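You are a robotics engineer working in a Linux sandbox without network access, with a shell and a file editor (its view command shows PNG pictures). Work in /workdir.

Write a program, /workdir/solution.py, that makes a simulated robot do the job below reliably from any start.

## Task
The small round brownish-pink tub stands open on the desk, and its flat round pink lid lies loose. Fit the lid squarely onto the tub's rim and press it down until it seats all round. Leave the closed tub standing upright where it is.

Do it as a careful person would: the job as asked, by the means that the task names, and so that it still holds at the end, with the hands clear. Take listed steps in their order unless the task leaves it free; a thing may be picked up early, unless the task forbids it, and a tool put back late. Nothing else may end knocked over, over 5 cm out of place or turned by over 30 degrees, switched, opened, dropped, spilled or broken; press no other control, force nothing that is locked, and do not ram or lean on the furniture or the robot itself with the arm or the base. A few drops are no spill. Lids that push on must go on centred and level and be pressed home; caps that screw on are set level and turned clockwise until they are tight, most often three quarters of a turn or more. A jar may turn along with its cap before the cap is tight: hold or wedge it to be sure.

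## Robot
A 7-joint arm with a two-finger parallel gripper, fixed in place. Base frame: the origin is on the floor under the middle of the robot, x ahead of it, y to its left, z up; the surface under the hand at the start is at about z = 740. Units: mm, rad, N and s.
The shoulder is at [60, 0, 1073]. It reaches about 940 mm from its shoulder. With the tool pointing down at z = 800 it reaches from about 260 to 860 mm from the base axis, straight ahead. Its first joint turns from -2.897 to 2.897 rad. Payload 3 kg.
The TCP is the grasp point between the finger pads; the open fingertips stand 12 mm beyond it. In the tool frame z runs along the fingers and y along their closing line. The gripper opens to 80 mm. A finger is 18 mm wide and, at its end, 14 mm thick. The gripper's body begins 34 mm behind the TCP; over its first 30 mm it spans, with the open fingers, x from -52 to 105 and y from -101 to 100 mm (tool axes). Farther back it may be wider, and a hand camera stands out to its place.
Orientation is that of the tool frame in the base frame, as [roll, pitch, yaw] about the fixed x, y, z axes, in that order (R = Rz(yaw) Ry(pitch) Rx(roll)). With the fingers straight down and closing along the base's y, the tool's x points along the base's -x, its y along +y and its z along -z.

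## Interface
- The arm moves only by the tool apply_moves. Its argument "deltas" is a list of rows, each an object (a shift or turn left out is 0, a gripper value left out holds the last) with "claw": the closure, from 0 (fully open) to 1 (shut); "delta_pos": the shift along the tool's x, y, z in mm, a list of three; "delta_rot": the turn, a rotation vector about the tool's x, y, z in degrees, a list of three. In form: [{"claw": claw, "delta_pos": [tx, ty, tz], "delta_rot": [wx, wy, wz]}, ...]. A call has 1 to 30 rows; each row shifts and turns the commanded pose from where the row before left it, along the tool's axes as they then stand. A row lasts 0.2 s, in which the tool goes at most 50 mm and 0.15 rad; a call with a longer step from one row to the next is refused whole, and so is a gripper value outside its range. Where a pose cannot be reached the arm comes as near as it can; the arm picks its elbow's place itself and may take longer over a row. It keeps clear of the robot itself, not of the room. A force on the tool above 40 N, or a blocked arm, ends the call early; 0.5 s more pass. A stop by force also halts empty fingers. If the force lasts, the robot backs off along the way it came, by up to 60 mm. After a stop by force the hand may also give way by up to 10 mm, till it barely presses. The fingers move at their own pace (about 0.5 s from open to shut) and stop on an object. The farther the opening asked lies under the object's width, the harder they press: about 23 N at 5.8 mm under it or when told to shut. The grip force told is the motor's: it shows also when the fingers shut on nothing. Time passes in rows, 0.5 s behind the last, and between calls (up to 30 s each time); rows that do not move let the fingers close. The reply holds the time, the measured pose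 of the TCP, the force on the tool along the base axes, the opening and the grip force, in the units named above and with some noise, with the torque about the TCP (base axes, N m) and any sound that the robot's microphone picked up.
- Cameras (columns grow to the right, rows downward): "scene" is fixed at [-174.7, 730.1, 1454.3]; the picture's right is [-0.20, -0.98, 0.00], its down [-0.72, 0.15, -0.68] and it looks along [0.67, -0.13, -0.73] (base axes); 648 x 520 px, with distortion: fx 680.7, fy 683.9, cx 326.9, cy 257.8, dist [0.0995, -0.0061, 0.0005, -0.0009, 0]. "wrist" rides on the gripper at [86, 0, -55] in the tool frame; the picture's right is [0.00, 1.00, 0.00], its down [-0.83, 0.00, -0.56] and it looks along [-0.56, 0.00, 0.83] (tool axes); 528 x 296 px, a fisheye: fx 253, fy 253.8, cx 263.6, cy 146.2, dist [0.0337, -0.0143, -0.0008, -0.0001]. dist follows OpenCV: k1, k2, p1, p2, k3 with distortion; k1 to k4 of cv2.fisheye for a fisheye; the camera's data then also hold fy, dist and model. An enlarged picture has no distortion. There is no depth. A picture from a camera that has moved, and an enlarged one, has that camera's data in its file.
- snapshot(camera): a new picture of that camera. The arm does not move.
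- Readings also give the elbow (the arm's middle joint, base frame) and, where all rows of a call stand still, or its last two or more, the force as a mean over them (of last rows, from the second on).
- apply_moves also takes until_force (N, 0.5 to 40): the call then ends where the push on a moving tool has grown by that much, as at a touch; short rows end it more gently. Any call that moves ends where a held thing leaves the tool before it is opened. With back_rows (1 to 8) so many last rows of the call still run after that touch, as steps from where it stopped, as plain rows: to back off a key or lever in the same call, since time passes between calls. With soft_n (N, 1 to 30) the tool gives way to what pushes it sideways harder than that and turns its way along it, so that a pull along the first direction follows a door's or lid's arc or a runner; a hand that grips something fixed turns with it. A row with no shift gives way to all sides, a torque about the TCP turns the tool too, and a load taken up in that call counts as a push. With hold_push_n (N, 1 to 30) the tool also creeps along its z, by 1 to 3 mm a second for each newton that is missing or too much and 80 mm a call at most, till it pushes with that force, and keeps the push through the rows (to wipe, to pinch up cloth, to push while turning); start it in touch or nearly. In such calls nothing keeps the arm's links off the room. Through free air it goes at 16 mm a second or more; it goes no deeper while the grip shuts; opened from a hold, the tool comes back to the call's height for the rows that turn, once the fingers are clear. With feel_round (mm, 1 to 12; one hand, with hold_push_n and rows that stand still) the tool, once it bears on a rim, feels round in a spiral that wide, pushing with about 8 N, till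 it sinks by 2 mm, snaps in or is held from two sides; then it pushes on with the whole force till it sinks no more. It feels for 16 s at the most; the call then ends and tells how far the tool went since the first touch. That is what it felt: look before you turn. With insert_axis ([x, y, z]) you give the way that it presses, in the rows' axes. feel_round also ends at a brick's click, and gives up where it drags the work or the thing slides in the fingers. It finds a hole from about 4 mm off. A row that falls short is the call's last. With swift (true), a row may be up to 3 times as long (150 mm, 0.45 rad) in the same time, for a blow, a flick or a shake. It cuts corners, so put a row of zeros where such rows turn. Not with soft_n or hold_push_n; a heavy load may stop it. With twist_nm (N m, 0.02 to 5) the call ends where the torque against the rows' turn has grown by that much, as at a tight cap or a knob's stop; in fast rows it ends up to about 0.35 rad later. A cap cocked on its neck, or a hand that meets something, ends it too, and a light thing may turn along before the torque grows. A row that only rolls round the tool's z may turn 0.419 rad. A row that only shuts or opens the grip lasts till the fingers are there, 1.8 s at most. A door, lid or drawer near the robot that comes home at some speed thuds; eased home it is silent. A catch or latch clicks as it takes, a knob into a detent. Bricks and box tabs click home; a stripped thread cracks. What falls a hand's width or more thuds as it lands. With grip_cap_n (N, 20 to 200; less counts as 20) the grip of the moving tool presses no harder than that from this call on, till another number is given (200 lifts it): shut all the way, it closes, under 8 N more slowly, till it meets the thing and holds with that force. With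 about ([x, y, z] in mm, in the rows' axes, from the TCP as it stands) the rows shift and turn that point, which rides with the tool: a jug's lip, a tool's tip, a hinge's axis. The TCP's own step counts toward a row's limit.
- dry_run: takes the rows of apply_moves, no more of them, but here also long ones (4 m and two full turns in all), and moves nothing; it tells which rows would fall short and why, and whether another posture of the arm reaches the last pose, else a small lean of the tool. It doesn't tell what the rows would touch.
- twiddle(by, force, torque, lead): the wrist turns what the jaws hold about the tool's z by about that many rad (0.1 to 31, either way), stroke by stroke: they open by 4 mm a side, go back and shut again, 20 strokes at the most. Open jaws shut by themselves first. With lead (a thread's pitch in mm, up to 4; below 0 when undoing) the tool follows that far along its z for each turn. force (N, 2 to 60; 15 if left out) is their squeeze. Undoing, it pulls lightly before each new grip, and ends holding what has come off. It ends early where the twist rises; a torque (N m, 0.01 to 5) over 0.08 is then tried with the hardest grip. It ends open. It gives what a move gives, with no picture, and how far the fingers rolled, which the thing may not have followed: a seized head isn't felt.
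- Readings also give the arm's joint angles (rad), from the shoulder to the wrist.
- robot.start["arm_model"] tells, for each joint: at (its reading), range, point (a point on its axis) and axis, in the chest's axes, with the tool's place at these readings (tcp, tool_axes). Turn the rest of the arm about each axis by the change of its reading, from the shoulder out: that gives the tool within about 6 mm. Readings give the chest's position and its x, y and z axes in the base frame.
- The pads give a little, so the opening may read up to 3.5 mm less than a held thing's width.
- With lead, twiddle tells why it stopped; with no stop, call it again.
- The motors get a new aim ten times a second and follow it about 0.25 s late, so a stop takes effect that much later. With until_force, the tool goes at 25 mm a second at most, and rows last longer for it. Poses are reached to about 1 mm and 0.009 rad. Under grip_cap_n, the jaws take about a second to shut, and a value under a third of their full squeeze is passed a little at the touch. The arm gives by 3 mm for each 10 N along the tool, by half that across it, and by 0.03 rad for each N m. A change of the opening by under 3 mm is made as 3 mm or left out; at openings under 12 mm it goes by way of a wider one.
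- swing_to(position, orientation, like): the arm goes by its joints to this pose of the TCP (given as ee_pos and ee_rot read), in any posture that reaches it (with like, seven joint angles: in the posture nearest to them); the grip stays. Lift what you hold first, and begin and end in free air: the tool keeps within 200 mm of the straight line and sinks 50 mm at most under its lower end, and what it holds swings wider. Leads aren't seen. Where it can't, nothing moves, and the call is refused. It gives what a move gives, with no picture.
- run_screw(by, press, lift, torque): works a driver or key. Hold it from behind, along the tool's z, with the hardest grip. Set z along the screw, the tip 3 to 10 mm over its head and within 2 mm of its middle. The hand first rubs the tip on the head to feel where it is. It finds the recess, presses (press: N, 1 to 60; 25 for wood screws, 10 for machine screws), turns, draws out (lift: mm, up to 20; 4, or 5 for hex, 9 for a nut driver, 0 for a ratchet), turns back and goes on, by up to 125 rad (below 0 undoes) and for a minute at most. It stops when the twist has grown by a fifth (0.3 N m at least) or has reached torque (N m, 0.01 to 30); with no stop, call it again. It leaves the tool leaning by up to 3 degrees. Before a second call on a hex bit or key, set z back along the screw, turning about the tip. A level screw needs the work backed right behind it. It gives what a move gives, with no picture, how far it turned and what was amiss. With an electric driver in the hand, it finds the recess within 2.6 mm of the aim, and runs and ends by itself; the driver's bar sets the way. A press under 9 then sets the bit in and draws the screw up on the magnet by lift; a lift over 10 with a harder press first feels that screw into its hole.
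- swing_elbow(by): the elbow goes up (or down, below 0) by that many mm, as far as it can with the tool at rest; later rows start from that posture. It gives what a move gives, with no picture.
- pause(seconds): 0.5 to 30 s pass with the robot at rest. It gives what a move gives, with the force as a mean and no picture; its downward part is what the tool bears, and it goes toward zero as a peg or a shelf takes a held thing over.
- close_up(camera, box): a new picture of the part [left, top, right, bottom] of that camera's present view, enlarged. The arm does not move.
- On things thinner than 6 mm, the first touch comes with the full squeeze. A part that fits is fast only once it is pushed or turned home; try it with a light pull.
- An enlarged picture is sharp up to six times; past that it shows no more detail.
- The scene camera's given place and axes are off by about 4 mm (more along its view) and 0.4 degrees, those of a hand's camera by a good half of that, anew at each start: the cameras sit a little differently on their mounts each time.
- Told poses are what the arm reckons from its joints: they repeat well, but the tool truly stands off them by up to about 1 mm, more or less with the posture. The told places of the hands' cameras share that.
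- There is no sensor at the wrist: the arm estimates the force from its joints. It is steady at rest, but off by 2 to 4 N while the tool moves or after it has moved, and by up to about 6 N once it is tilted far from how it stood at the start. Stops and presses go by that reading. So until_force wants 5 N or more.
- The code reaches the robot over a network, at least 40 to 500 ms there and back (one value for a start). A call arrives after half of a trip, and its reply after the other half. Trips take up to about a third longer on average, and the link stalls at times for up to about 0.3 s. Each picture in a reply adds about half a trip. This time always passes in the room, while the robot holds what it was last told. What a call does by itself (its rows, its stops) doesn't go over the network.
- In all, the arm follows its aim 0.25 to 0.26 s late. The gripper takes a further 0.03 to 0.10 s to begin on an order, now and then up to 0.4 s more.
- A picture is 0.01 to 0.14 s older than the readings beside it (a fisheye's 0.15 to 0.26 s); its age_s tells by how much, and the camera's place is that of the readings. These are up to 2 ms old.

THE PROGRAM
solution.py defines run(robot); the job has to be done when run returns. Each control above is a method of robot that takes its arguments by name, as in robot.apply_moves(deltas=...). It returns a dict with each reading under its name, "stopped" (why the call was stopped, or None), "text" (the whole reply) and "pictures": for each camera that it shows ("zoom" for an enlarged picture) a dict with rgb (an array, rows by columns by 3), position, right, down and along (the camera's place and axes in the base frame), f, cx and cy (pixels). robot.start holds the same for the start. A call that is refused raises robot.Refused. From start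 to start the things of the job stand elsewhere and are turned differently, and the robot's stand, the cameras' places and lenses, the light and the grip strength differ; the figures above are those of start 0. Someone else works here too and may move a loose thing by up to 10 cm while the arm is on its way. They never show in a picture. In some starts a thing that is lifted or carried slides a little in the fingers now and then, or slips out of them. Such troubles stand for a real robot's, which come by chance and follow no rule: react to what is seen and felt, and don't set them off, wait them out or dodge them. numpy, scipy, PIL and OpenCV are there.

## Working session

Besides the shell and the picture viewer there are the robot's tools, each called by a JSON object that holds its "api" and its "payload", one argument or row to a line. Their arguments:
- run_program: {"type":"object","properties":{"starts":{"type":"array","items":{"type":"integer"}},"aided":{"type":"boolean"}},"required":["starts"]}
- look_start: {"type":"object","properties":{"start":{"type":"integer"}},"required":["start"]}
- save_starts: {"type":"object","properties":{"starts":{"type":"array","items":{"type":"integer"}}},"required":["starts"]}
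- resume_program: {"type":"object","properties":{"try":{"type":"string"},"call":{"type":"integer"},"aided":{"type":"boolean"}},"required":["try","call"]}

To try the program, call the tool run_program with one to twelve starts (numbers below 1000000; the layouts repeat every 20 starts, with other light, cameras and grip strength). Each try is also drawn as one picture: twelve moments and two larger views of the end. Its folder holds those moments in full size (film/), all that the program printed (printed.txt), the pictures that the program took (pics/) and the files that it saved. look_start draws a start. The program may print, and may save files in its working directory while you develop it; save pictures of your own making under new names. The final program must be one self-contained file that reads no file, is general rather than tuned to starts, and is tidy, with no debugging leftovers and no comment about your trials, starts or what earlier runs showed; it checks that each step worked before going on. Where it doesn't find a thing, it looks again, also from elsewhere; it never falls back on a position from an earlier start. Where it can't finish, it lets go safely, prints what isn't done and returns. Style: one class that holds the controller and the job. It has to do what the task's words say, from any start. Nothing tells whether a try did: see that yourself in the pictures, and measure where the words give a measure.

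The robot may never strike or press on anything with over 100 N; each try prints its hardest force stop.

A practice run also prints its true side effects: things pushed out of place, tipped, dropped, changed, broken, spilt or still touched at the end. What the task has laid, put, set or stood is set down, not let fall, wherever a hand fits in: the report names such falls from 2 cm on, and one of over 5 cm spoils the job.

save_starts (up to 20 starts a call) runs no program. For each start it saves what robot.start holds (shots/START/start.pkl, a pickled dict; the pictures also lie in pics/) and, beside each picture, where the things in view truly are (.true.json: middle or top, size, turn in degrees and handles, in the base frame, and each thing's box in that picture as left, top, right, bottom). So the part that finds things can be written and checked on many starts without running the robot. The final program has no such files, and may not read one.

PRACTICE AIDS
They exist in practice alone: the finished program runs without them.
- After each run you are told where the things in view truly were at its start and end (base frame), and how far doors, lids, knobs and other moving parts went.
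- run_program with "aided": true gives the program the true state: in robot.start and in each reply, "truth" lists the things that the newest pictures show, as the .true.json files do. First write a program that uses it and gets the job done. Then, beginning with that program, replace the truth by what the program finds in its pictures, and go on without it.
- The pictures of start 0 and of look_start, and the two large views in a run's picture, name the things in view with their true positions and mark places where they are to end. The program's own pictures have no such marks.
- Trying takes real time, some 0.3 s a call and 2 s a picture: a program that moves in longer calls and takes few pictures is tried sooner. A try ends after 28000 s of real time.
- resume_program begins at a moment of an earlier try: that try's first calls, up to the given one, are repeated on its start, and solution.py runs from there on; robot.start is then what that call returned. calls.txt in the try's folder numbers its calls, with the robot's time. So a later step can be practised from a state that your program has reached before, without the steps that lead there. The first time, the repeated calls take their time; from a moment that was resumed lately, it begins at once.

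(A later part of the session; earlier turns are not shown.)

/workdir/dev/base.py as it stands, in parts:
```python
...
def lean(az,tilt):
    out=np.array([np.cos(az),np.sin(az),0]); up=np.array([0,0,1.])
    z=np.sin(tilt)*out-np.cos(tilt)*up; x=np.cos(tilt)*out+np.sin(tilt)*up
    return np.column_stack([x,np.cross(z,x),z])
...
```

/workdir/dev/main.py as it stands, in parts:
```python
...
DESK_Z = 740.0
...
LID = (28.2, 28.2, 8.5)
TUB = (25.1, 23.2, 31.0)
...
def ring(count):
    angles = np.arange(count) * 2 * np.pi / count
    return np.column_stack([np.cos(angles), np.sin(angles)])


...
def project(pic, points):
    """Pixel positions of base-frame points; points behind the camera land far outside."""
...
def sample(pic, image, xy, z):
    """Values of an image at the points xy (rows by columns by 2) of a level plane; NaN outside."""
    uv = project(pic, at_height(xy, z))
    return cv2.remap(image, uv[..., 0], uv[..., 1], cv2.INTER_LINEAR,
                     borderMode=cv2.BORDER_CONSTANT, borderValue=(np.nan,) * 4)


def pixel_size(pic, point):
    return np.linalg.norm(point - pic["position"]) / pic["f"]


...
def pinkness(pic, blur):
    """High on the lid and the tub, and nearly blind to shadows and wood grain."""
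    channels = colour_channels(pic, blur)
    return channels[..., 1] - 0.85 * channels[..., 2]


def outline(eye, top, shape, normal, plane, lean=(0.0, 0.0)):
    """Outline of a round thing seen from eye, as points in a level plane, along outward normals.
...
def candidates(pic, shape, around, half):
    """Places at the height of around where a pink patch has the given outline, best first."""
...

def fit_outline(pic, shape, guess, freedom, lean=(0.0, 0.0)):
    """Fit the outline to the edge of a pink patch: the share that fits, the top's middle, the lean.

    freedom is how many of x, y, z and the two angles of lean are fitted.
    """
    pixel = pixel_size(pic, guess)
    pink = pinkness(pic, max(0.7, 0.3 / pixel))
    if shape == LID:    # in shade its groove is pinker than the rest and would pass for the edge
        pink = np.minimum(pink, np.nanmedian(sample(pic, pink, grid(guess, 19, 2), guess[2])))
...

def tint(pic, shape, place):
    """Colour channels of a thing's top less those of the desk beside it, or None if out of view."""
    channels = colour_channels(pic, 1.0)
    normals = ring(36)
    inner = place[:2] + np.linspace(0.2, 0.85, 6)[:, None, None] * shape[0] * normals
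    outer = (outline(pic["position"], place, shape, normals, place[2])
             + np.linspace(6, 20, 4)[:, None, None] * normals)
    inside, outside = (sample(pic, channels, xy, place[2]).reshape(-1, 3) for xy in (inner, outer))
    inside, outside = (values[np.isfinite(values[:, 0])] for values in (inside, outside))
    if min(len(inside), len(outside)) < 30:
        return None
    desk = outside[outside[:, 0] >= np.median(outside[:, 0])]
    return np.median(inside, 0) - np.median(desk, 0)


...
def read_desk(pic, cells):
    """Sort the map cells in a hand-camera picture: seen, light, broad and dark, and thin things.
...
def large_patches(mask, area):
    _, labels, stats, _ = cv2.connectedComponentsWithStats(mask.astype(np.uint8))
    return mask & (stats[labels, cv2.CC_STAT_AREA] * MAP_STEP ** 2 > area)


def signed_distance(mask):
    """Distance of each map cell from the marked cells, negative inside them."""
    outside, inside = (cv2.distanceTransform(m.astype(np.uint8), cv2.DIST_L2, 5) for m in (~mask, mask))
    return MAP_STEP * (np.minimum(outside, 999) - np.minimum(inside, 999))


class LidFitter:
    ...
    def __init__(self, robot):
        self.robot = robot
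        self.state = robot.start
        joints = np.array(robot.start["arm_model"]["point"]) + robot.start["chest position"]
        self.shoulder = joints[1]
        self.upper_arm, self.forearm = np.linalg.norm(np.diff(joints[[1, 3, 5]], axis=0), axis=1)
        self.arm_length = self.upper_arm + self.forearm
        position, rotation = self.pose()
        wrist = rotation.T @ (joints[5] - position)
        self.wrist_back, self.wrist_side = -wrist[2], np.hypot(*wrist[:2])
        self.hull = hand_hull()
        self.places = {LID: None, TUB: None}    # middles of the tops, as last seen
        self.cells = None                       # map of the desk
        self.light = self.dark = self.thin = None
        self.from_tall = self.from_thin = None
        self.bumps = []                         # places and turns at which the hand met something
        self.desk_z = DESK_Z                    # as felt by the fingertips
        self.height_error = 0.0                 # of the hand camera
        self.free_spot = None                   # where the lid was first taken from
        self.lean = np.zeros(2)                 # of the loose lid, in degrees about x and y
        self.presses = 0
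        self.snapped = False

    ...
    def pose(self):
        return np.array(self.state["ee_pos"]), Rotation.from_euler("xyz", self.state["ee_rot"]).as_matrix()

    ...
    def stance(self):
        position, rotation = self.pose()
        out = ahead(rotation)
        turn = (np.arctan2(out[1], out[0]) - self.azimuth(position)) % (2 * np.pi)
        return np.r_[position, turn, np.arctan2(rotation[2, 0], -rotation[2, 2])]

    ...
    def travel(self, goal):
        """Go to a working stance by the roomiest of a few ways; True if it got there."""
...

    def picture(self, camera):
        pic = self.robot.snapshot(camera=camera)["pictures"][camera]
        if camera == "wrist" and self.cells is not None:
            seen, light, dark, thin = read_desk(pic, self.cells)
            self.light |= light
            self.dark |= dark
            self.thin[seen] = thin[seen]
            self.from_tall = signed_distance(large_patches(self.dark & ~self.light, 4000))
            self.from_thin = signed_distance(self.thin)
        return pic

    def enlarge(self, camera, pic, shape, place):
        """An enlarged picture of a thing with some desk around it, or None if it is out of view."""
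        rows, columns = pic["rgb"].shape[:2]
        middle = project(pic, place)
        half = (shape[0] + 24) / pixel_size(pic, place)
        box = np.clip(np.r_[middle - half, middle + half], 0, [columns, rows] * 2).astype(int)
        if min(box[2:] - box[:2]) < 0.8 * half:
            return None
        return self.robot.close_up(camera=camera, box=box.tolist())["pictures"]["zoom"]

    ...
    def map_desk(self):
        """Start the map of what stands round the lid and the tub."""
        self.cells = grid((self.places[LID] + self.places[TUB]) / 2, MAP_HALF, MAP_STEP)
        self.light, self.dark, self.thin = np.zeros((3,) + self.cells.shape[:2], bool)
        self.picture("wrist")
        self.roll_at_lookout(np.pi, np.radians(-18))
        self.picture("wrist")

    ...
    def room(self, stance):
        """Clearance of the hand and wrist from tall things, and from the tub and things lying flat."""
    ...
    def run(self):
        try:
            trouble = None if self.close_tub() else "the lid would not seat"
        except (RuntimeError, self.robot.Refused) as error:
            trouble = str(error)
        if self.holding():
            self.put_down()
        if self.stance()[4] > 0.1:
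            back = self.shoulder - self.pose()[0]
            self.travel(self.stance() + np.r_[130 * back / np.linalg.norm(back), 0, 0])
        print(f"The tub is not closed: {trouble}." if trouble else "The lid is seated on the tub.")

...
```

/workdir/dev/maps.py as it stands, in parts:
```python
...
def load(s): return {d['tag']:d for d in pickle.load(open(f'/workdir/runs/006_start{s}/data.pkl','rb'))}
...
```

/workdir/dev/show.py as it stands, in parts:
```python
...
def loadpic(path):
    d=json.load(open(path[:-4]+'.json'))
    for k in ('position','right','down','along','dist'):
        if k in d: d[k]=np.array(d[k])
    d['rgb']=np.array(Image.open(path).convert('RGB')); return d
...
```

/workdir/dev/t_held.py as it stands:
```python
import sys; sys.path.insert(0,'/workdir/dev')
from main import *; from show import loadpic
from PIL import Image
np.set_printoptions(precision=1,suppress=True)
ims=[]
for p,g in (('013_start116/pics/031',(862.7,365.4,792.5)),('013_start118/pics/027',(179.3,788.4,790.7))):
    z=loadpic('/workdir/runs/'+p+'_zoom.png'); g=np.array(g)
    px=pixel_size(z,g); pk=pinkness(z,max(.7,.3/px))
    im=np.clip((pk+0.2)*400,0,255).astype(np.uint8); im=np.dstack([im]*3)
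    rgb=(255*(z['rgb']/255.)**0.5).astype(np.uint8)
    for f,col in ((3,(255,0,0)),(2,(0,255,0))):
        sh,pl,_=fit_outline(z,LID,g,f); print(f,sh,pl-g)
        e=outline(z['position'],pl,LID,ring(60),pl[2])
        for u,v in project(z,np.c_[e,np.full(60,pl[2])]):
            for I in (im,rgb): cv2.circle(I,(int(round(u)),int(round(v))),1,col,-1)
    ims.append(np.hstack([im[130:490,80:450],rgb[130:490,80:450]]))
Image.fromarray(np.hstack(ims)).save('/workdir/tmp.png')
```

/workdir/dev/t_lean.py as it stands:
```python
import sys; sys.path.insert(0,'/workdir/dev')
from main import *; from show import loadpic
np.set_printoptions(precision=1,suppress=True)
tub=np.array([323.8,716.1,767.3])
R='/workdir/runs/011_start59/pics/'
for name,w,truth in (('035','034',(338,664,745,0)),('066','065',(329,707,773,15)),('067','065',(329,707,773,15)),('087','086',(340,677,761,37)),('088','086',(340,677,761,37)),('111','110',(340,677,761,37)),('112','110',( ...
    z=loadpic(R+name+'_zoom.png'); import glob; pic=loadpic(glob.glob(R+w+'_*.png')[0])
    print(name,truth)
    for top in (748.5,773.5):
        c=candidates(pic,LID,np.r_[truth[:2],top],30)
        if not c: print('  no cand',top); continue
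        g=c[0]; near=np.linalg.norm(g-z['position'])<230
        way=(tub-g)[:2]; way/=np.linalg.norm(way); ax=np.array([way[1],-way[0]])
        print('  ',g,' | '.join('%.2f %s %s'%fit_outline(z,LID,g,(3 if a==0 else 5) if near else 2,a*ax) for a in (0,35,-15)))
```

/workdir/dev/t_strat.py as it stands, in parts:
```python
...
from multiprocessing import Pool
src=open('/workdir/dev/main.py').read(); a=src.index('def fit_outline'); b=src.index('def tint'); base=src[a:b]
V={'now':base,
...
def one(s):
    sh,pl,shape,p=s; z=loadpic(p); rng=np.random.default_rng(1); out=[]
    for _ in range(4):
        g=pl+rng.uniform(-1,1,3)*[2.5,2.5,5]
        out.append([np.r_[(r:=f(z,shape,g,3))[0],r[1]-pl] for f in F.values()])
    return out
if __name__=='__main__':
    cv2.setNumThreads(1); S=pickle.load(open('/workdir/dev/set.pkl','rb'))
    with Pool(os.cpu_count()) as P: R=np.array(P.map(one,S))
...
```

```bash
cd /workdir; python - <<'E'
s=open('dev/main.py').read()
def rep(a,b):
    global s
    assert s.count(a)==1,(s.count(a),a)
    s=s.replace(a,b)
def cut(a,b,new):
    global s
    i=s.index(a); j=s.index(b,i); s=s[:i]+new+s[j:]
cut("    def picture(self","    def enlarge",'''    def picture(self, camera):
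        pic = self.robot.snapshot(camera=camera)["pictures"][camera]
        if camera == "wrist" and self.cells is not None:
            self.add_to_map(pic)
        return pic

    def add_to_map(self, pic):
        """A picture from low down is read rightly only if it shows mostly desk."""
        seen, light, dark, thin = read_desk(pic, self.cells)
        if pic["position"][2] < DESK_Z + 250 and self.light[seen].sum() < 0.6 * seen.sum():
            return
        self.light |= light
        self.dark |= dark & self.beyond_edge
        self.thin[seen] = thin[seen]
        self.from_tall = signed_distance(large_patches(self.dark & ~self.light, 4000))
        self.from_thin = signed_distance(self.thin)

''')
rep('''        """Start the map of what stands round the lid and the tub."""
''','''        """Start the map of what stands round the lid and the tub; nearer the robot the floor shows."""
''')
rep('''        self.light, self.dark, self.thin = np.zeros''','''        nearest = min(np.linalg.norm((place - self.shoulder)[:2]) for place in self.places.values())
        self.beyond_edge = np.linalg.norm(self.cells - self.shoulder[:2], axis=2) > nearest - 60
        self.light, self.dark, self.thin = np.zeros''')
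rep("        self.light = self.dark = self.thin = None\n","        self.light = self.dark = self.thin = self.beyond_edge = None\n")
rep('''            back = self.shoulder - self.pose()[0]
            self.travel(self.stance() + np.r_[130 * back / np.linalg.norm(back), 0, 0])
''','''            self.travel(self.stance() - np.r_[110 * self.pose()[1][:, 2], 0, 0])
''')
open('dev/main.py','w').write(s)
s=open('dev/t_held.py').read()
s=s.replace("(('013_start116/pics/031',(862.7,365.4,792.5)),('013_start118/pics/027',(179.3,788.4,790.7)))","(('015_start104/pics/028',(781.4,353.0,791.7)),('015_start104/pics/053',(782.4,352.8,791.7)))")
open('dev/t_held.py','w').write(s)
E
python dev/t_held.py
```

```text
3 0.5333333333333333 [ 2.1 -0.1 -8.2]
2 0.9444444444444444 [ 1.9 -0.6  0. ]
3 0.7555555555555555 [ 1.8 -1.3  0.4]
2 0.7666666666666667 [ 1.7 -1.4  0. ]
```

View /workdir/tmp.png

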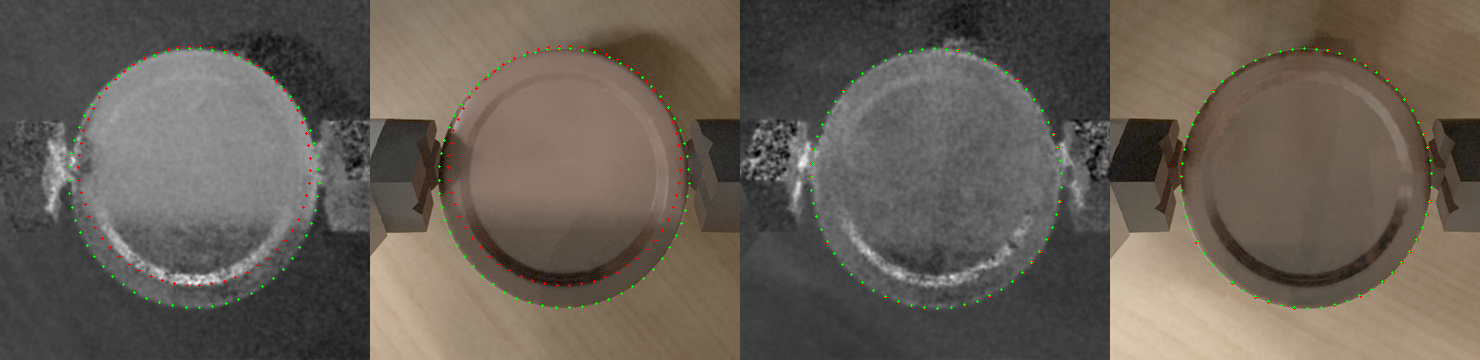

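```bash
cd /workdir; OMP_NUM_THREADS=1 python dev/mkset.py 006 007 008 010 013 015; python - <<'E'
import pickle,sys; sys.path.insert(0,'dev')
from main import *
S=pickle.load(open('dev/set.pkl','rb'))
print([(round(s[0],2),s[3][14:]) for s in S if s[0]<0.85])
S+= [(1,np.array([861.4,366.0,792.5]),LID,'/workdir/runs/013_start116/pics/031_zoom.png'),(1,np.array([783.3,352.4,791.7]),LID,'/workdir/runs/015_start104/pics/028_zoom.png'),(1,np.array([784.2,351.7,792]),LID,'/workdir/runs/015_start104/pics/053_zoom.png')]*4
pickle.dump(S,open('dev/set.pkl','wb'))
s=open('dev/t_strat.py').read()
a=s.index("V={"); b=s.index("F={}")
s=s[:a]+'''nocap=base.replace("if shape == LID:","if False:")
xy=lambda t:t.replace("for reach in (7.0, 5.0, 3.5, 2.0):","for reach, freedom in ((7.0,2),(3.5,freedom),(2.5,freedom),(2.0,freedom)):")
vote=lambda t,c:t.replace("for reach in (7.0, 5.0, 3.5, 2.0):","for reach in (8.0, 3.0, 2.0, 2.0):").replace("        found = offsets[gap:-gap]","""        if reach > 4:
            steps = np.array(list(itertools.product(*[np.arange(-6, 6.1, 0.75)] * 2, range(-12, 13, 2) if freedom > 2 else [0])))
            index = np.clip(np.round((steps[:, :freedom] @ design[:, :3].T + reach) * 10).astype(int), 0, drop.shape[1] - 1)
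            pose[:3] += steps[np.clip(drop, 0, %s)[np.arange(90), index].sum(1).argmax()]
            continue
        found = offsets[gap:-gap]"""%c)
V={'cap':base,'cap+xy':xy(base),'xy':xy(nocap),'vote.1':vote(nocap,.1),'vote.15':vote(nocap,.15),'vote9':vote(nocap,9)}
'''+s[b:]
s=s.replace("[2.5,2.5,5]","[3.5,3.5,6]")
open('dev/t_strat.py','w').write(s)
E
OMP_NUM_THREADS=1 python dev/t_strat.py
```

```text
204 111 77
[(0.84, '008_start41/pics/026_zoom.png'), (0.83, '008_start58/pics/038_zoom.png'), (0.83, '013_start118/pics/024_zoom.png'), (0.77, '015_start104/pics/053_zoom.png')]
True cap 356 bad 16 share p5 0.74 mean 0.94 dz 0.00 ['015_start104/028']
True cap+xy 356 bad 4 share p5 0.76 mean 0.96 dz 0.01 ['015_start104/028']
True xy 356 bad 16 share p5 0.82 mean 0.95 dz -0.07 ['013_start116/031', '013_start116/047', '015_start104/028', '015_start104/053', '015_start136/028']
True vote.1 356 bad 0 share p5 0.83 mean 0.97 dz -0.07 []
True vote.15 356 bad 0 share p5 0.83 mean 0.97 dz -0.07 []
True vote9 356 bad 0 share p5 0.83 mean 0.97 dz -0.07 []
False cap 136 bad 0 share p5 0.83 mean 0.97 dz -0.00 []
False cap+xy 136 bad 0 share p5 0.83 mean 0.97 dz 0.00 []
False xy 136 bad 0 share p5 0.83 mean 0.97 dz 0.00 []
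False vote.1 136 bad 0 share p5 0.83 mean 0.97 dz -0.00 []
False vote.15 136 bad 0 share p5 0.83 mean 0.97 dz 0.00 []
False vote9 136 bad 0 share p5 0.83 mean 0.97 dz -0.00 []
```

```bash
cd /workdir; python - <<'E'
s=open('dev/main.py').read()
def cut(a,b,new):
    global s
    i=s.index(a); j=s.index(b,i); s=s[:i]+new+s[j:]
cut("def fit_outline","def tint",'''def probe_edge(pic, pink, shape, pose, reach):
    """Fall of pinkness across an outline, by normal and by tenth of a mm from -reach to reach.

    Also tells how far the outline moves along each normal with each number of the pose.
    """
    normals = ring(90)
    edge, *nudged = (outline(pic["position"], p[:3], shape, normals, pose[2], p[3:])
                     for p in [pose, *(pose + np.eye(5))])
    gap = int(max(6, 10 * pixel_size(pic, pose[:3])))
    offsets = 0.1 * np.arange(-10 * reach - gap, 10 * reach + gap + 1)
    rays = edge[:, None] + offsets[:, None] * normals[:, None]
    tangents = normals[:, None, ::-1] * [-1, 1]
    profile = np.mean([sample(pic, pink, rays + side * tangents, pose[2]) for side in (-0.7, 0.0, 0.7)], axis=0)
    fall = cv2.GaussianBlur(np.nan_to_num(profile[:, :-2 * gap] - profile[:, 2 * gap:]), (15, 1), 3)
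    return fall, ((nudged - edge) * normals).sum(-1).T


def fit_outline(pic, shape, guess, freedom, lean=(0.0, 0.0)):
    """Fit the outline to the edge of a pink patch: the share that fits, the top's middle, the lean.

    freedom is how many of x, y, z and the two angles of lean are fitted. Whole outlines are
    compared first, as in shade the lid's groove can show a stronger edge than its border.
    """
    pink = pinkness(pic, max(0.7, 0.3 / pixel_size(pic, guess)))
    pose = np.r_[guess, lean]
    fall, gain = probe_edge(pic, pink, shape, pose, 9)
    sideways = np.arange(-6, 6.1, 0.75)
    shifts = np.array(list(itertools.product(sideways, sideways, range(-12, 13, 2) if freedom > 2 else [0])))
    columns = np.clip(np.round(10 * (9 + shifts @ gain[:, :3].T)).astype(int), 0, fall.shape[1] - 1)
    pose[:3] += shifts[np.clip(fall, 0, 0.12)[np.arange(len(fall)), columns].sum(1).argmax()]
    tolerance = 0.6 if freedom > 2 else 1.2
    for reach in (3, 3, 2):
        fall, gain = probe_edge(pic, pink, shape, pose, reach)
        found, valid, gain = 0.1 * fall.argmax(1) - reach, fall.max(1) > 0.05, gain[:, :freedom]
        weight = valid.astype(float)
        for width in (4.0, 2.0, 1.4, 1.0, 1.0):
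            weighted = gain.T * weight ** 2
            change = np.linalg.solve(weighted @ gain + 0.02 * np.eye(freedom), weighted @ found)
            miss = np.abs(found - gain @ change)
            weight = valid / (1 + (miss / (width * tolerance)) ** 2)
        pose[:freedom] += np.clip(change, -10, 10)
    return np.mean(valid & (miss < tolerance)), pose[:3], pose[3:]


''')
open('dev/main.py','w').write(s)
s=open('dev/t_strat.py').read()
a=s.index("nocap="); b=s.index("F={}")
open('dev/t_strat.py','w').write(s[:a]+"V={'now':base}\n"+s[b:])
E
OMP_NUM_THREADS=1 python dev/t_strat.py; python dev/t_lean.py | cut -c1-140 | grep -v "^088\|^112" | head -30
cat > dev/t_far.py <<'E'
import sys,glob; sys.path.insert(0,'/workdir/dev')
from main import *; from show import loadpic; import room, main_v2
out=[]
for d in sorted(glob.glob('/workdir/runs/01[35]_*')+glob.glob('/workdir/runs/008_*')):
    s=int(d.split('start')[1])%20; o=[]
    for p in sorted(glob.glob(d+'/pics/00[2-3]_zoom.png')):
        z=loadpic(p)
        for shape,tr in ((LID,room.lid(s)),(TUB,room.tub(s))):
            r,c=z['rgb'].shape[:2]; g=np.r_[tr,740+shape[2]]
            if np.linalg.norm(project(z,g)-[c/2,r/2])>120: continue
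            cs=candidates(z,shape,g,25)
            if cs:
                g=cs[0]+[1.5,-2,0]; a=fit_outline(z,shape,g,2); b=main_v2.fit_outline(z,shape,g,False); o.append('%s %.2f/%.2f %.1f'%('LT'[shape==TUB],a[0],b[1],np.linalg.norm(a[1]-b[0])))
    out.append('%d: '%s+' '.join(o))
print(' | '.join(out))
E
python dev/t_far.py
```

```text
True now 356 bad 0 share p5 0.83 mean 0.97 dz -0.07 []
False now 136 bad 0 share p5 0.83 mean 0.97 dz 0.00 []
035 (338, 664, 745, 0)
   [340.5 664.  748.5] 1.00 [338.5 664.2 745.1] [0. 0.] | 1.00 [338.9 663.4 745.4] [6.9 3.8] | 1.00 [338.8 665.1 744.6] [-12.5   3.5]
  no cand 773.5
066 (329, 707, 773, 15)
   [324.  714.5 748.5] 0.46 [325.4 713.  750.3] [0. 0.] | 0.46 [325.8 711.7 749.8] [17.8  7. ] | 0.47 [325.5 714.  750.7] [-13.9  -1. ]
   [326.5 709.5 773.5] 0.50 [328.1 711.1 778.7] [0. 0.] | 0.31 [325.9 711.3 760.1] [16.4 -0.5] | 0.53 [327.6 712.4 778.2] [-10.3  -4.4]
067 (329, 707, 773, 15)
   [324.  714.5 748.5] 0.47 [325.4 713.  750.2] [0. 0.] | 0.46 [325.8 711.7 750.2] [17.9  5.8] | 0.48 [325.2 714.  750.2] [-13.6  -2. ]
   [326.5 709.5 773.5] 0.60 [328.7 709.2 774.3] [0. 0.] | 0.32 [326.  711.4 758.7] [14.9  1.2] | 0.54 [327.6 712.4 778.2] [-10.1  -4.5]
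087 (340, 677, 761, 37)
   [340.  679.5 748.5] 0.31 [341.2 676.3 759.8] [0. 0.] | 0.82 [342.  674.4 759.9] [33.2 14.8] | 0.30 [340.7 677.3 759.2] [-13.5  -8.8]
   [337.5 687.  773.5] 0.31 [333.6 689.2 778.2] [0. 0.] | 0.82 [342.  674.4 759.7] [33.  14.6] | 0.33 [331.4 692.1 782.7] [-17.1  -7.8]
   [340.  679.5 748.5] 0.30 [340.9 676.5 759.1] [0. 0.] | 0.82 [341.9 674.3 759.9] [33.3 14.7] | 0.30 [340.4 677.6 758.9] [-13.5  -8.1]
   [337.5 687.  773.5] 0.33 [332.4 690.8 783.3] [0. 0.] | 0.82 [341.9 674.3 759.8] [33.3 14.6] | 0.33 [331.5 691.7 781.8] [-17.3  -8.2]
111 (340, 677, 761, 37)
   [340.  679.5 748.5] 0.33 [341.  676.3 759.4] [0. 0.] | 0.82 [341.7 674.5 759.8] [33.2 14.7] | 0.28 [340.6 676.8 760. ] [-14.4  -7.3]
   [337.5 687.  773.5] 0.33 [332.9 692.5 785.7] [0. 0.] | 0.82 [341.7 674.5 759.6] [33.  14.6] | 0.33 [332.3 693.6 784.4] [-15.2  -9.5]
   [340.  679.5 748.5] 0.32 [341.  676.3 759.5] [0. 0.] | 0.81 [341.8 674.5 759.8] [33.1 14.7] | 0.28 [340.6 676.8 759.8] [-14.3  -7.4]
   [337.5 687.  773.5] 0.34 [332.9 692.3 785.3] [0. 0.] | 0.81 [341.8 674.5 759.6] [33.  14.5] | 0.33 [332.4 693.3 783.7] [-15.3  -9.5]
101 (340, 677, 761, 37)
   [345.  687.  748.5] 0.36 [344.  688.5 748.5] [0. 0.] | 0.43 [351.2 693.1 748.5] [28.3 20.6] | 0.27 [341.9 684.6 748.5] [-12.1  -8.8]
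   [320.  702.  773.5] 0.21 [322.6 694.8 773.5] [ 0. -0.] | 0.30 [316.5 695.3 773.5] [33.8 -9.1] | 0.07 [326.4 699.1 773.5] [-14.5   3.9]
105 (340, 677, 761, 37)
   [337.5 682.  748.5] 0.63 [336.9 681.4 748.5] [0. 0.] | 0.78 [337.5 680.6 748.5] [32.5 13. ] | 0.37 [336.6 681.8 748.5] [-13.9  -5.6]
   [340.  664.5 773.5] 0.63 [339.  665.7 773.5] [0. 0.] | 0.74 [339.1 664.2 773.5] [33.4 10.5] | 0.29 [339.2 663.  773.5] [-14.3  -4.5]
1: L 1.00/1.00 0.0 T 0.87/0.92 0.1 | 4: L 1.00/1.00 0.0 T 0.98/0.93 0.0 | 6: L 0.93/0.93 0.0 T 0.86/0.86 0.0 | 7: L 0.97/0.98 0.0 T 0.97/0.97 0.1 | 11: L 0.98/0.97 0.0 T 0.98/0.98 0.1 | 18: L 0.99/0.99 0.0 T 0.96/0.96 0.0 | 1: L 0.98/0.98 0.0 T 0.94/0.94 0.1 | 2: L 0.97/0.97 0.0 T 0.81/0.81 0.0 | 3: L 0.93/0.93 0.0 T 0.91/0.91 0.0 | 13: L 0.99/0.98 0.0 T 0.97/0.98 0.0 | 16: L 0.93/0.94 0.0 | 18: L 0.91/0.91 0.0 T 0.87/0.87 0.0 | 0: L 0.98/0.98 0.0 T 0.98/0.98 0.0 | 4: L 0.98/0.98 0.0 T 0.67/0.64 0.3 | 5: L 0.99/0.99 0.0 T 0.90/0.90 0.1 | 6: L 0.87/0.87 0.0 T 0.89/0.89 0.0 | 7: L 0.93/0.93 0.0 T 0.93/0.94 0.0 | 16: L 0.93/0.93 0.0 T 0.84/0.88 0.0 | 18: L 1.00/1.00 0.0 T 0.96/0.96 0.0
```

```bash
cd /workdir; cp dev/main.py solution.py; cp dev/main.py dev/main_v3c.py; python dev/t_plan.py | head -3
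```

```text
[ 674.9  309.8 1034.5] true [ 680.3  313.  1037.3]
0 pick 45 tilt 40 fit 32 cost 6 spare 20 [(73, 108), (73, 110), (128, 153)] lid (109, 171)
1 pick 45 tilt 40 fit 45 cost 1 spare 86 [(94, 99), (94, 101), (146, 154)] lid (109, 153)
```

{"api": "run_program", "payload": {
  "starts": [124,108,109,110,111,112,114]
}}

```text
start 124: the program ran to its end; ended at 47 s after 32 calls; force stops 0; side effects: none; picture: runs/017_start124/film.png
truly, at the start (base frame, mm): small tub middle [781.0, 352.0, 756.0], turned -140.0 degrees; glass side door middle [521.0, 491.0, 1027.0], turned to -0.0 degrees (shut 0.0, open 110.0); wireless mouse middle [456.0, 427.0, 761.0], turned -46.0 degrees; left mouse button middle [466.0, 456.0, 766.0], slid to -0.0 (shut 0.0, open 1.0); scroll wheel middle [479.0, 449.0, 767.0], turned to -0.0 degrees (shut 0.0, open 360.0); right mouse button middle [486.0, 436.0, 766.0], slid to -0.0 (shut 0.0, open 1.0); work mat middle [451.0, 487.0, 741.0], turned -45.0 degrees; computer tower middle [606.0, 549.0, 969.0], turned -53.0 degrees; cooler fan rotor middle [602.0, 548.0, 1071.0], turned to 0.0 degrees (shut 0.0, open 360.0); rear fan rotor middle [498.0, 661.0, 1106.0], turned to 0.0 degrees (shut 0.0, open 360.0); bottom front fan rotor middle [682.0, 410.0, 869.0], turned to -0.0 degrees (shut 0.0, open 360.0); video plug middle [496.0, 706.0, 970.0], turned 37.0 degrees; keypad dot key middle [347.0, 699.0, 763.0], slid to -0.0 (shut 0.0, open 4.0); keypad zero key middle [319.0, 705.0, 763.0], slid to -0.0 (shut 0.0, open 4.0); keypad enter key middle [367.0, 705.0, 763.0], slid to -0.0 (shut 0.0, open 4.0); short video lead middle [457.0, 750.0, 965.0]
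truly, at the end (base frame, mm): small tub middle [781.0, 352.0, 756.0], turned -140.0 degrees; lid middle [781.0, 352.0, 770.0], turned -8.0 degrees; front panel lead middle [927.0, 356.0, 943.0]; small pliers middle [845.0, 214.0, 747.0], turned -45.0 degrees; front panel plug middle [927.0, 356.0, 820.0], turned -52.0 degrees; small pliers handle middle [862.0, 185.0, 754.0], turned to 0.0 degrees (shut 0.0, open 32.0); long-handled pliers handle middle [892.0, 242.0, 745.0], turned to 0.0 degrees (shut 0.0, open 32.0); combination pliers middle [879.0, 174.0, 746.0], turned -45.0 degrees; case screw middle [711.0, 165.0, 743.0], turned -45.0 degrees; long-handled pliers middle [923.0, 280.0, 745.0], turned -45.0 degrees; combination pliers handle middle [878.0, 142.0, 746.0], turned to 0.0 degrees (shut 0.0, open 32.0); wire nippers middle [665.0, 105.0, 746.0], turned -45.0 degrees; empty computer case middle [913.0, 476.0, 950.0], turned -52.0 degrees; long screwdriver middle [920.0, 143.0, 753.0], turned 140.0 degrees; wire nippers handle middle [671.0, 81.0, 746.0], turned to -0.0 degrees (shut 0.0, open 32.0); tape roll middle [1008.0, 235.0, 746.0], turned -45.0 degrees
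truly, parts that move: glass side door turns from 0 (shut) to 110 (open) degrees: -0 at the start, -0 to -0 on the way, -0 at the end; left mouse button slides from 0 (shut) to 1 (open) mm: -0 at the start, -0 to -0 on the way, -0 at the end; scroll wheel turns from 0 (shut) to 360 (open) degrees: -0 at the start, -0 to -0 on the way, -0 at the end; right mouse button slides from 0 (shut) to 1 (open) mm: -0 at the start, -0 to -0 on the way, -0 at the end; cooler fan rotor turns from 0 (shut) to 360 (open) degrees: 0 at the start, 0 to 0 on the way, 0 at the end; rear fan rotor turns from 0 (shut) to 360 (open) degrees: 0 at the start, 0 to 0 on the way, 0 at the end; bottom front fan rotor turns from 0 (shut) to 360 (open) degrees: -0 at the start, -0 to -0 on the way, -0 at the end; keypad dot key slides from 0 (shut) to 4 (open) mm: -0 at the start, -0 to -0 on the way, -0 at the end
The lid is seated on the tub.

start 108: the program ran to its end; ended at 57 s after 34 calls; force stops 0; side effects: none; picture: runs/017_start108/film.png
truly, at the start (base frame, mm): small tub middle [347.0, 747.0, 756.0], turned -135.0 degrees; wireless mouse middle [71.0, 725.0, 761.0], turned -1.0 degrees; right mouse button middle [85.0, 751.0, 766.0], slid to -0.0 (shut 0.0, open 1.0); left mouse button middle [57.0, 752.0, 766.0], slid to -0.0 (shut 0.0, open 1.0); scroll wheel middle [71.0, 756.0, 767.0], turned to -0.0 degrees (shut 0.0, open 360.0); glass side door middle [72.0, 816.0, 1027.0], turned to -0.0 degrees (shut 0.0, open 110.0); lid middle [340.0, 660.0, 745.0], turned 0.0 degrees; work mat middle [25.0, 764.0, 741.0], turned 0.0 degrees; bottom front fan rotor middle [242.0, 872.0, 869.0], turned to -0.0 degrees (shut 0.0, open 360.0); wire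 nippers middle [446.0, 644.0, 746.0], turned 0.0 degrees; wire nippers handle middle [467.0, 632.0, 746.0], turned to -0.0 degrees (shut 0.0, open 32.0)
truly, at the end (base frame, mm): small tub middle [347.0, 748.0, 756.0], turned -135.0 degrees; lid middle [347.0, 748.0, 770.0], turned 2.0 degrees; case screw middle [436.0, 719.0, 743.0], turned 0.0 degrees; wire nippers middle [446.0, 644.0, 746.0], turned 0.0 degrees; wire nippers handle middle [467.0, 632.0, 746.0], turned to -0.0 degrees (shut 0.0, open 32.0); small pliers middle [496.0, 849.0, 747.0], turned 0.0 degrees; small pliers handle middle [529.0, 841.0, 754.0], turned to 0.0 degrees (shut 0.0, open 32.0); combination pliers middle [549.0, 844.0, 746.0], turned 0.0 degrees; combination pliers handle middle [571.0, 821.0, 746.0], turned to 0.0 degrees (shut 0.0, open 32.0); long screwdriver middle [599.0, 852.0, 753.0], turned -175.0 degrees; long-handled pliers handle middle [510.0, 902.0, 745.0], turned to 0.0 degrees (shut 0.0, open 32.0); right mouse button middle [85.0, 751.0, 766.0], slid to -0.0 (shut 0.0, open 1.0); wireless mouse middle [71.0, 725.0, 761.0], turned -1.0 degrees; scroll wheel middle [71.0, 756.0, 767.0], turned to -0.0 degrees (shut 0.0, open 360.0); left mouse button middle [57.0, 752.0, 766.0], slid to -0.0 (shut 0.0, open 1.0); front panel lead middle [454.0, 1007.0, 943.0]
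truly, parts that move: right mouse button slides from 0 (shut) to 1 (open) mm: -0 at the start, -0 to -0 on the way, -0 at the end; left mouse button slides from 0 (shut) to 1 (open) mm: -0 at the start, -0 to -0 on the way, -0 at the end; scroll wheel turns from 0 (shut) to 360 (open) degrees: -0 at the start, -0 to -0 on the way, -0 at the end; glass side door turns from 0 (shut) to 110 (open) degrees: -0 at the start, -0 to -0 on the way, -0 at the end; bottom front fan rotor turns from 0 (shut) to 360 (open) degrees: -0 at the start, -0 to -0 on the way, -0 at the end; wire nippers handle turns from 0 (shut) to 32 (open) degrees: -0 at the start, -0 to -0 on the way, -0 at the end; small pliers handle turns from 0 (shut) to 32 (open) degrees: 0 at the start, 0 to 0 on the way, 0 at the end; combination pliers handle turns from 0 (shut) to 32 (open) degrees: 0 at the start, 0 to 0 on the way, 0 at the end
The lid is seated on the tub.

start 109: the program ran to its end; ended at 60 s after 34 calls; force stops 0; side effects: none; picture: runs/017_start109/film.png
truly, at the start (base frame, mm): small tub middle [336.0, 722.0, 756.0], turned 63.0 degrees; glass side door middle [22.0, 766.0, 1027.0], turned to -0.0 degrees (shut 0.0, open 110.0); wireless mouse middle [21.0, 675.0, 761.0], turned -1.0 degrees; right mouse button middle [35.0, 701.0, 766.0], slid to -0.0 (shut 0.0, open 1.0); scroll wheel middle [21.0, 706.0, 767.0], turned to -0.0 degrees (shut 0.0, open 360.0); left mouse button middle [7.0, 702.0, 766.0], slid to -0.0 (shut 0.0, open 1.0); middle front fan rotor middle [192.0, 823.0, 988.0], turned to -0.0 degrees (shut 0.0, open 360.0); lid middle [290.0, 610.0, 745.0], turned 0.0 degrees; work mat middle [-25.0, 714.0, 741.0], turned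 0.0 degrees; computer power button middle [171.0, 785.0, 1198.0], slid to -0.0 (shut 0.0, open 2.0); bottom front fan rotor middle [192.0, 822.0, 869.0], turned to -0.0 degrees (shut 0.0, open 360.0); reset button middle [178.0, 810.0, 1198.0], slid to -0.0 (shut 0.0, open 2.0); computer tower middle [40.0, 867.0, 969.0], turned -8.0 degrees; wire nippers middle [396.0, 594.0, 746.0], turned 0.0 degrees; magnetic dust filter middle [19.0, 871.0, 1199.0], turned -8.0 degrees; wire nippers handle middle [417.0, 582.0, 746.0], turned to -0.0 degrees (shut 0.0, open 32.0)
truly, at the end (base frame, mm): small tub middle [336.0, 724.0, 756.0], turned 63.0 degrees; lid middle [336.0, 724.0, 770.0], turned 14.0 degrees; case screw middle [386.0, 669.0, 743.0], turned 0.0 degrees; wire nippers middle [396.0, 594.0, 746.0], turned 0.0 degrees; wire nippers handle middle [417.0, 582.0, 746.0], turned to -0.0 degrees (shut 0.0, open 32.0); small pliers middle [446.0, 799.0, 747.0], turned 0.0 degrees; small pliers handle middle [479.0, 791.0, 754.0], turned to 0.0 degrees (shut 0.0, open 32.0); combination pliers middle [499.0, 794.0, 746.0], turned 0.0 degrees; combination pliers handle middle [521.0, 771.0, 746.0], turned to 0.0 degrees (shut 0.0, open 32.0); long screwdriver middle [549.0, 802.0, 753.0], turned -175.0 degrees; long-handled pliers handle middle [460.0, 852.0, 745.0], turned to 0.0 degrees (shut 0.0, open 32.0); long-handled pliers middle [455.0, 900.0, 745.0], turned 0.0 degrees; front panel lead middle [404.0, 957.0, 943.0]; front panel plug middle [404.0, 957.0, 820.0], turned -7.0 degrees; sata plug middle [610.0, 874.0, 792.0], turned -13.0 degrees; memory stick middle [629.0, 869.0, 787.0], turned -86.0 degrees
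truly, parts that move: glass side door turns from 0 (shut) to 110 (open) degrees: -0 at the start, -0 to -0 on the way, -0 at the end; right mouse button slides from 0 (shut) to 1 (open) mm: -0 at the start, -0 to -0 on the way, -0 at the end; scroll wheel turns from 0 (shut) to 360 (open) degrees: -0 at the start, -0 to -0 on the way, -0 at the end; left mouse button slides from 0 (shut) to 1 (open) mm: -0 at the start, -0 to -0 on the way, -0 at the end; middle front fan rotor turns from 0 (shut) to 360 (open) degrees: -0 at the start, -0 to -0 on the way, -0 at the end; computer power button slides from 0 (shut) to 2 (open) mm: -0 at the start, -0 to -0 on the way, -0 at the end; bottom front fan rotor turns from 0 (shut) to 360 (open) degrees: -0 at the start, -0 to -0 on the way, -0 at the end; reset button slides from 0 (shut) to 2 (open) mm: -0 at the start, -0 to -0 on the way, -0 at the end
The lid is seated on the tub.

start 110: the program ran to its end; ended at 43 s after 32 calls; force stops 0; side effects: none; picture: runs/017_start110/film.png
truly, at the start (base frame, mm): small tub middle [267.0, 711.0, 756.0], turned 46.0 degrees; spares box middle [700.0, 410.0, 830.0], turned -90.0 degrees; cleaning dish middle [570.0, -10.0, 758.0], turned 0.0 degrees; alcohol bottle middle [730.0, -10.0, 814.0], turned -90.0 degrees; wire nippers handle middle [367.0, 582.0, 746.0], turned to -0.0 degrees (shut 0.0, open 32.0); wire nippers middle [346.0, 594.0, 746.0], turned 0.0 degrees
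truly, at the end (base frame, mm): small tub middle [267.0, 712.0, 756.0], turned 46.0 degrees; lid middle [267.0, 712.0, 770.0], turned 13.0 degrees; case screw middle [336.0, 669.0, 743.0], turned 0.0 degrees; wire nippers middle [346.0, 594.0, 746.0], turned 0.0 degrees; wire nippers handle middle [367.0, 582.0, 746.0], turned to -0.0 degrees (shut 0.0, open 32.0); small pliers middle [396.0, 799.0, 747.0], turned 0.0 degrees; bottom front fan rotor middle [142.0, 822.0, 869.0], turned to -0.0 degrees (shut 0.0, open 360.0); small pliers handle middle [429.0, 791.0, 754.0], turned to 0.0 degrees (shut 0.0, open 32.0); combination pliers middle [449.0, 794.0, 746.0], turned 0.0 degrees; combination pliers handle middle [471.0, 771.0, 746.0], turned to 0.0 degrees (shut 0.0, open 32.0); long screwdriver middle [499.0, 802.0, 753.0], turned -175.0 degrees; long-handled pliers handle middle [410.0, 852.0, 745.0], turned to 0.0 degrees (shut 0.0, open 32.0); long-handled pliers middle [405.0, 900.0, 745.0], turned 0.0 degrees; front panel lead middle [354.0, 957.0, 943.0]; front panel plug middle [354.0, 957.0, 820.0], turned -7.0 degrees; right mouse button middle [-15.0, 701.0, 766.0], slid to -0.0 (shut 0.0, open 1.0)
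truly, parts that move: wire nippers handle turns from 0 (shut) to 32 (open) degrees: -0 at the start, -0 to -0 on the way, -0 at the end; glass side door turns from 0 (shut) to 110 (open) degrees: -0 at the start, -0 to -0 on the way, -0 at the end; bottom front fan rotor turns from 0 (shut) to 360 (open) degrees: -0 at the start, -0 to -0 on the way, -0 at the end; right mouse button slides from 0 (shut) to 1 (open) mm: -0 at the start, -0 to -0 on the way, -0 at the end; left mouse button slides from 0 (shut) to 1 (open) mm: -0 at the start, -0 to -0 on the way, -0 at the end; small pliers handle turns from 0 (shut) to 32 (open) degrees: 0 at the start, 0 to 0 on the way, 0 at the end; combination pliers handle turns from 0 (shut) to 32 (open) degrees: 0 at the start, 0 to 0 on the way, 0 at the end; long-handled pliers handle turns from 0 (shut) to 32 (open) degrees: 0 at the start, 0 to 0 on the way, 0 at the end
The lid is seated on the tub.

start 111: the program ran to its end; ended at 55 s after 32 calls; force stops 0; side effects: none; picture: runs/017_start111/film.png
truly, at the start (base frame, mm): small tub middle [465.0, 599.0, 756.0], turned -169.0 degrees; lid middle [240.0, 610.0, 745.0], turned 0.0 degrees; glass side door middle [-28.0, 766.0, 1027.0], turned to -0.0 degrees (shut 0.0, open 110.0); wire nippers middle [346.0, 594.0, 746.0], turned 0.0 degrees; wire nippers handle middle [367.0, 582.0, 746.0], turned to -0.0 degrees (shut 0.0, open 32.0); wireless mouse middle [-29.0, 675.0, 761.0], turned -1.0 degrees; right mouse button middle [-15.0, 701.0, 766.0], slid to -0.0 (shut 0.0, open 1.0); scroll wheel middle [-29.0, 706.0, 767.0], turned to -0.0 degrees (shut 0.0, open 360.0); case screw middle [336.0, 669.0, 743.0], turned 0.0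 degrees; left mouse button middle [-43.0, 702.0, 766.0], slid to -0.0 (shut 0.0, open 1.0); work mat middle [-75.0, 714.0, 741.0], turned 0.0 degrees
truly, at the end (base frame, mm): small tub middle [466.0, 599.0, 756.0], turned -169.0 degrees; lid middle [466.0, 599.0, 770.0], turned -19.0 degrees; wire nippers handle middle [367.0, 582.0, 746.0], turned to -0.0 degrees (shut 0.0, open 32.0); wire nippers middle [346.0, 594.0, 746.0], turned 0.0 degrees; case screw middle [336.0, 669.0, 743.0], turned 0.0 degrees; long screwdriver middle [499.0, 802.0, 753.0], turned -175.0 degrees; combination pliers middle [449.0, 794.0, 746.0], turned 0.0 degrees; combination pliers handle middle [471.0, 771.0, 746.0], turned to 0.0 degrees (shut 0.0, open 32.0); small pliers handle middle [429.0, 791.0, 754.0], turned to 0.0 degrees (shut 0.0, open 32.0); small pliers middle [396.0, 799.0, 747.0], turned 0.0 degrees; long-handled pliers handle middle [410.0, 852.0, 745.0], turned to 0.0 degrees (shut 0.0, open 32.0); sata plug middle [560.0, 874.0, 792.0], turned -13.0 degrees; short black lead barrel plug middle [642.0, 806.0, 788.0], turned 0.0 degrees; long-handled pliers middle [405.0, 900.0, 745.0], turned 0.0 degrees; spares box middle [700.0, 410.0, 830.0], turned -90.0 degrees; memory stick middle [579.0, 869.0, 787.0], turned -86.0 degrees
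truly, parts that move: glass side door turns from 0 (shut) to 110 (open) degrees: -0 at the start, -0 to -0 on the way, -0 at the end; wire nippers handle turns from 0 (shut) to 32 (open) degrees: -0 at the start, -0 to -0 on the way, -0 at the end; right mouse button slides from 0 (shut) to 1 (open) mm: -0 at the start, -0 to -0 on the way, -0 at the end; scroll wheel turns from 0 (shut) to 360 (open) degrees: -0 at the start, -0 to -0 on the way, -0 at the end; left mouse button slides from 0 (shut) to 1 (open) mm: -0 at the start, -0 to -0 on the way, -0 at the end; small pliers handle turns from 0 (shut) to 32 (open) degrees: 0 at the start, 0 to 0 on the way, 0 at the end; combination pliers handle turns from 0 (shut) to 32 (open) degrees: 0 at the start, 0 to 0 on the way, 0 at the end; long-handled pliers handle turns from 0 (shut) to 32 (open) degrees: 0 at the start, 0 to 0 on the way, 0 at the end
The lid is seated on the tub.

start 112: the program ran to its end; ended at 50 s after 32 calls; force stops 0; side effects: none; picture: runs/017_start112/film.png
truly, at the start (base frame, mm): small tub middle [285.0, 773.0, 756.0], turned 61.0 degrees; glass side door middle [22.0, 816.0, 1027.0], turned to -0.0 degrees (shut 0.0, open 110.0); wireless mouse middle [21.0, 725.0, 761.0], turned -1.0 degrees; left mouse button middle [7.0, 752.0, 766.0], slid to -0.0 (shut 0.0, open 1.0); scroll wheel middle [21.0, 756.0, 767.0], turned to -0.0 degrees (shut 0.0, open 360.0); right mouse button middle [35.0, 751.0, 766.0], slid to -0.0 (shut 0.0, open 1.0)
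truly, at the end (base frame, mm): small tub middle [285.0, 774.0, 756.0], turned 61.0 degrees; lid middle [285.0, 774.0, 770.0], turned 9.0 degrees; wire nippers middle [396.0, 644.0, 746.0], turned 0.0 degrees; wire nippers handle middle [417.0, 632.0, 746.0], turned to -0.0 degrees (shut 0.0, open 32.0); bottom front fan rotor middle [192.0, 872.0, 869.0], turned to -0.0 degrees (shut 0.0, open 360.0); middle front fan rotor middle [192.0, 873.0, 988.0], turned to -0.0 degrees (shut 0.0, open 360.0); small pliers middle [446.0, 849.0, 747.0], turned 0.0 degrees; small pliers handle middle [479.0, 841.0, 754.0], turned to 0.0 degrees (shut 0.0, open 32.0); combination pliers middle [499.0, 844.0, 746.0], turned 0.0 degrees; combination pliers handle middle [521.0, 821.0, 746.0], turned to 0.0 degrees (shut 0.0, open 32.0); top front fan rotor middle [193.0, 875.0, 1107.0], turned to -0.0 degrees (shut 0.0, open 360.0); long-handled pliers handle middle [460.0, 902.0, 745.0], turned to 0.0 degrees (shut 0.0, open 32.0); long screwdriver middle [549.0, 852.0, 753.0], turned -175.0 degrees; right mouse button middle [35.0, 751.0, 766.0], slid to -0.0 (shut 0.0, open 1.0); front panel lead middle [404.0, 1007.0, 943.0]; long-handled pliers middle [455.0, 950.0, 745.0], turned 0.0 degrees
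truly, parts that move: glass side door turns from 0 (shut) to 110 (open) degrees: -0 at the start, -0 to -0 on the way, -0 at the end; left mouse button slides from 0 (shut) to 1 (open) mm: -0 at the start, -0 to -0 on the way, -0 at the end; scroll wheel turns from 0 (shut) to 360 (open) degrees: -0 at the start, -0 to -0 on the way, -0 at the end; right mouse button slides from 0 (shut) to 1 (open) mm: -0 at the start, -0 to -0 on the way, -0 at the end; wire nippers handle turns from 0 (shut) to 32 (open) degrees: -0 at the start, -0 to -0 on the way, -0 at the end; middle front fan rotor turns from 0 (shut) to 360 (open) degrees: -0 at the start, -0 to -0 on the way, -0 at the end; top front fan rotor turns from 0 (shut) to 360 (open) degrees: -0 at the start, -0 to -0 on the way, -0 at the end; computer power button slides from 0 (shut) to 2 (open) mm: -0 at the start, -0 to -0 on the way, -0 at the end
The lid is seated on the tub.

start 114: the program ran to its end; ended at 49 s after 32 calls; force stops 0; side effects: none; picture: runs/017_start114/film.png
truly, at the start (base frame, mm): small tub middle [288.0, 731.0, 756.0], turned -8.0 degrees; wire nippers handle middle [417.0, 632.0, 746.0], turned to -0.0 degrees (shut 0.0, open 32.0); wire nippers middle [396.0, 644.0, 746.0], turned 0.0 degrees; lid middle [290.0, 660.0, 745.0], turned 0.0 degrees; case screw middle [386.0, 719.0, 743.0], turned 0.0 degrees
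truly, at the end (base frame, mm): small tub middle [288.0, 733.0, 756.0], turned -8.0 degrees; lid middle [288.0, 733.0, 770.0], turned 17.0 degrees; wire nippers middle [396.0, 644.0, 746.0], turned 0.0 degrees; case screw middle [386.0, 719.0, 743.0], turned 0.0 degrees; wire nippers handle middle [417.0, 632.0, 746.0], turned to -0.0 degrees (shut 0.0, open 32.0); bottom front fan rotor middle [192.0, 872.0, 869.0], turned to -0.0 degrees (shut 0.0, open 360.0); middle front fan rotor middle [192.0, 873.0, 988.0], turned to -0.0 degrees (shut 0.0, open 360.0); small pliers middle [446.0, 849.0, 747.0], turned 0.0 degrees; small pliers handle middle [479.0, 841.0, 754.0], turned to 0.0 degrees (shut 0.0, open 32.0); combination pliers middle [499.0, 844.0, 746.0], turned 0.0 degrees; long screwdriver middle [549.0, 852.0, 753.0], turned -175.0 degrees; combination pliers handle middle [521.0, 821.0, 746.0], turned to 0.0 degrees (shut 0.0, open 32.0); long-handled pliers handle middle [460.0, 902.0, 745.0], turned to 0.0 degrees (shut 0.0, open 32.0); right mouse button middle [35.0, 751.0, 766.0], slid to -0.0 (shut 0.0, open 1.0); wireless mouse middle [21.0, 725.0, 761.0], turned -1.0 degrees; scroll wheel middle [21.0, 756.0, 767.0], turned to -0.0 degrees (shut 0.0, open 360.0)
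truly, parts that move: wire nippers handle turns from 0 (shut) to 32 (open) degrees: -0 at the start, -0 to -0 on the way, -0 at the end; middle front fan rotor turns from 0 (shut) to 360 (open) degrees: -0 at the start, -0 to -0 on the way, -0 at the end; glass side door turns from 0 (shut) to 110 (open) degrees: -0 at the start, -0 to -0 on the way, -0 at the end; bottom front fan rotor turns from 0 (shut) to 360 (open) degrees: -0 at the start, -0 to -0 on the way, -0 at the end; right mouse button slides from 0 (shut) to 1 (open) mm: -0 at the start, -0 to -0 on the way, -0 at the end; left mouse button slides from 0 (shut) to 1 (open) mm: -0 at the start, -0 to -0 on the way, -0 at the end; small pliers handle turns from 0 (shut) to 32 (open) degrees: 0 at the start, 0 to 0 on the way, 0 at the end; combination pliers handle turns from 0 (shut) to 32 (open) degrees: 0 at the start, 0 to 0 on the way, 0 at the end
The lid is seated on the tub.
```

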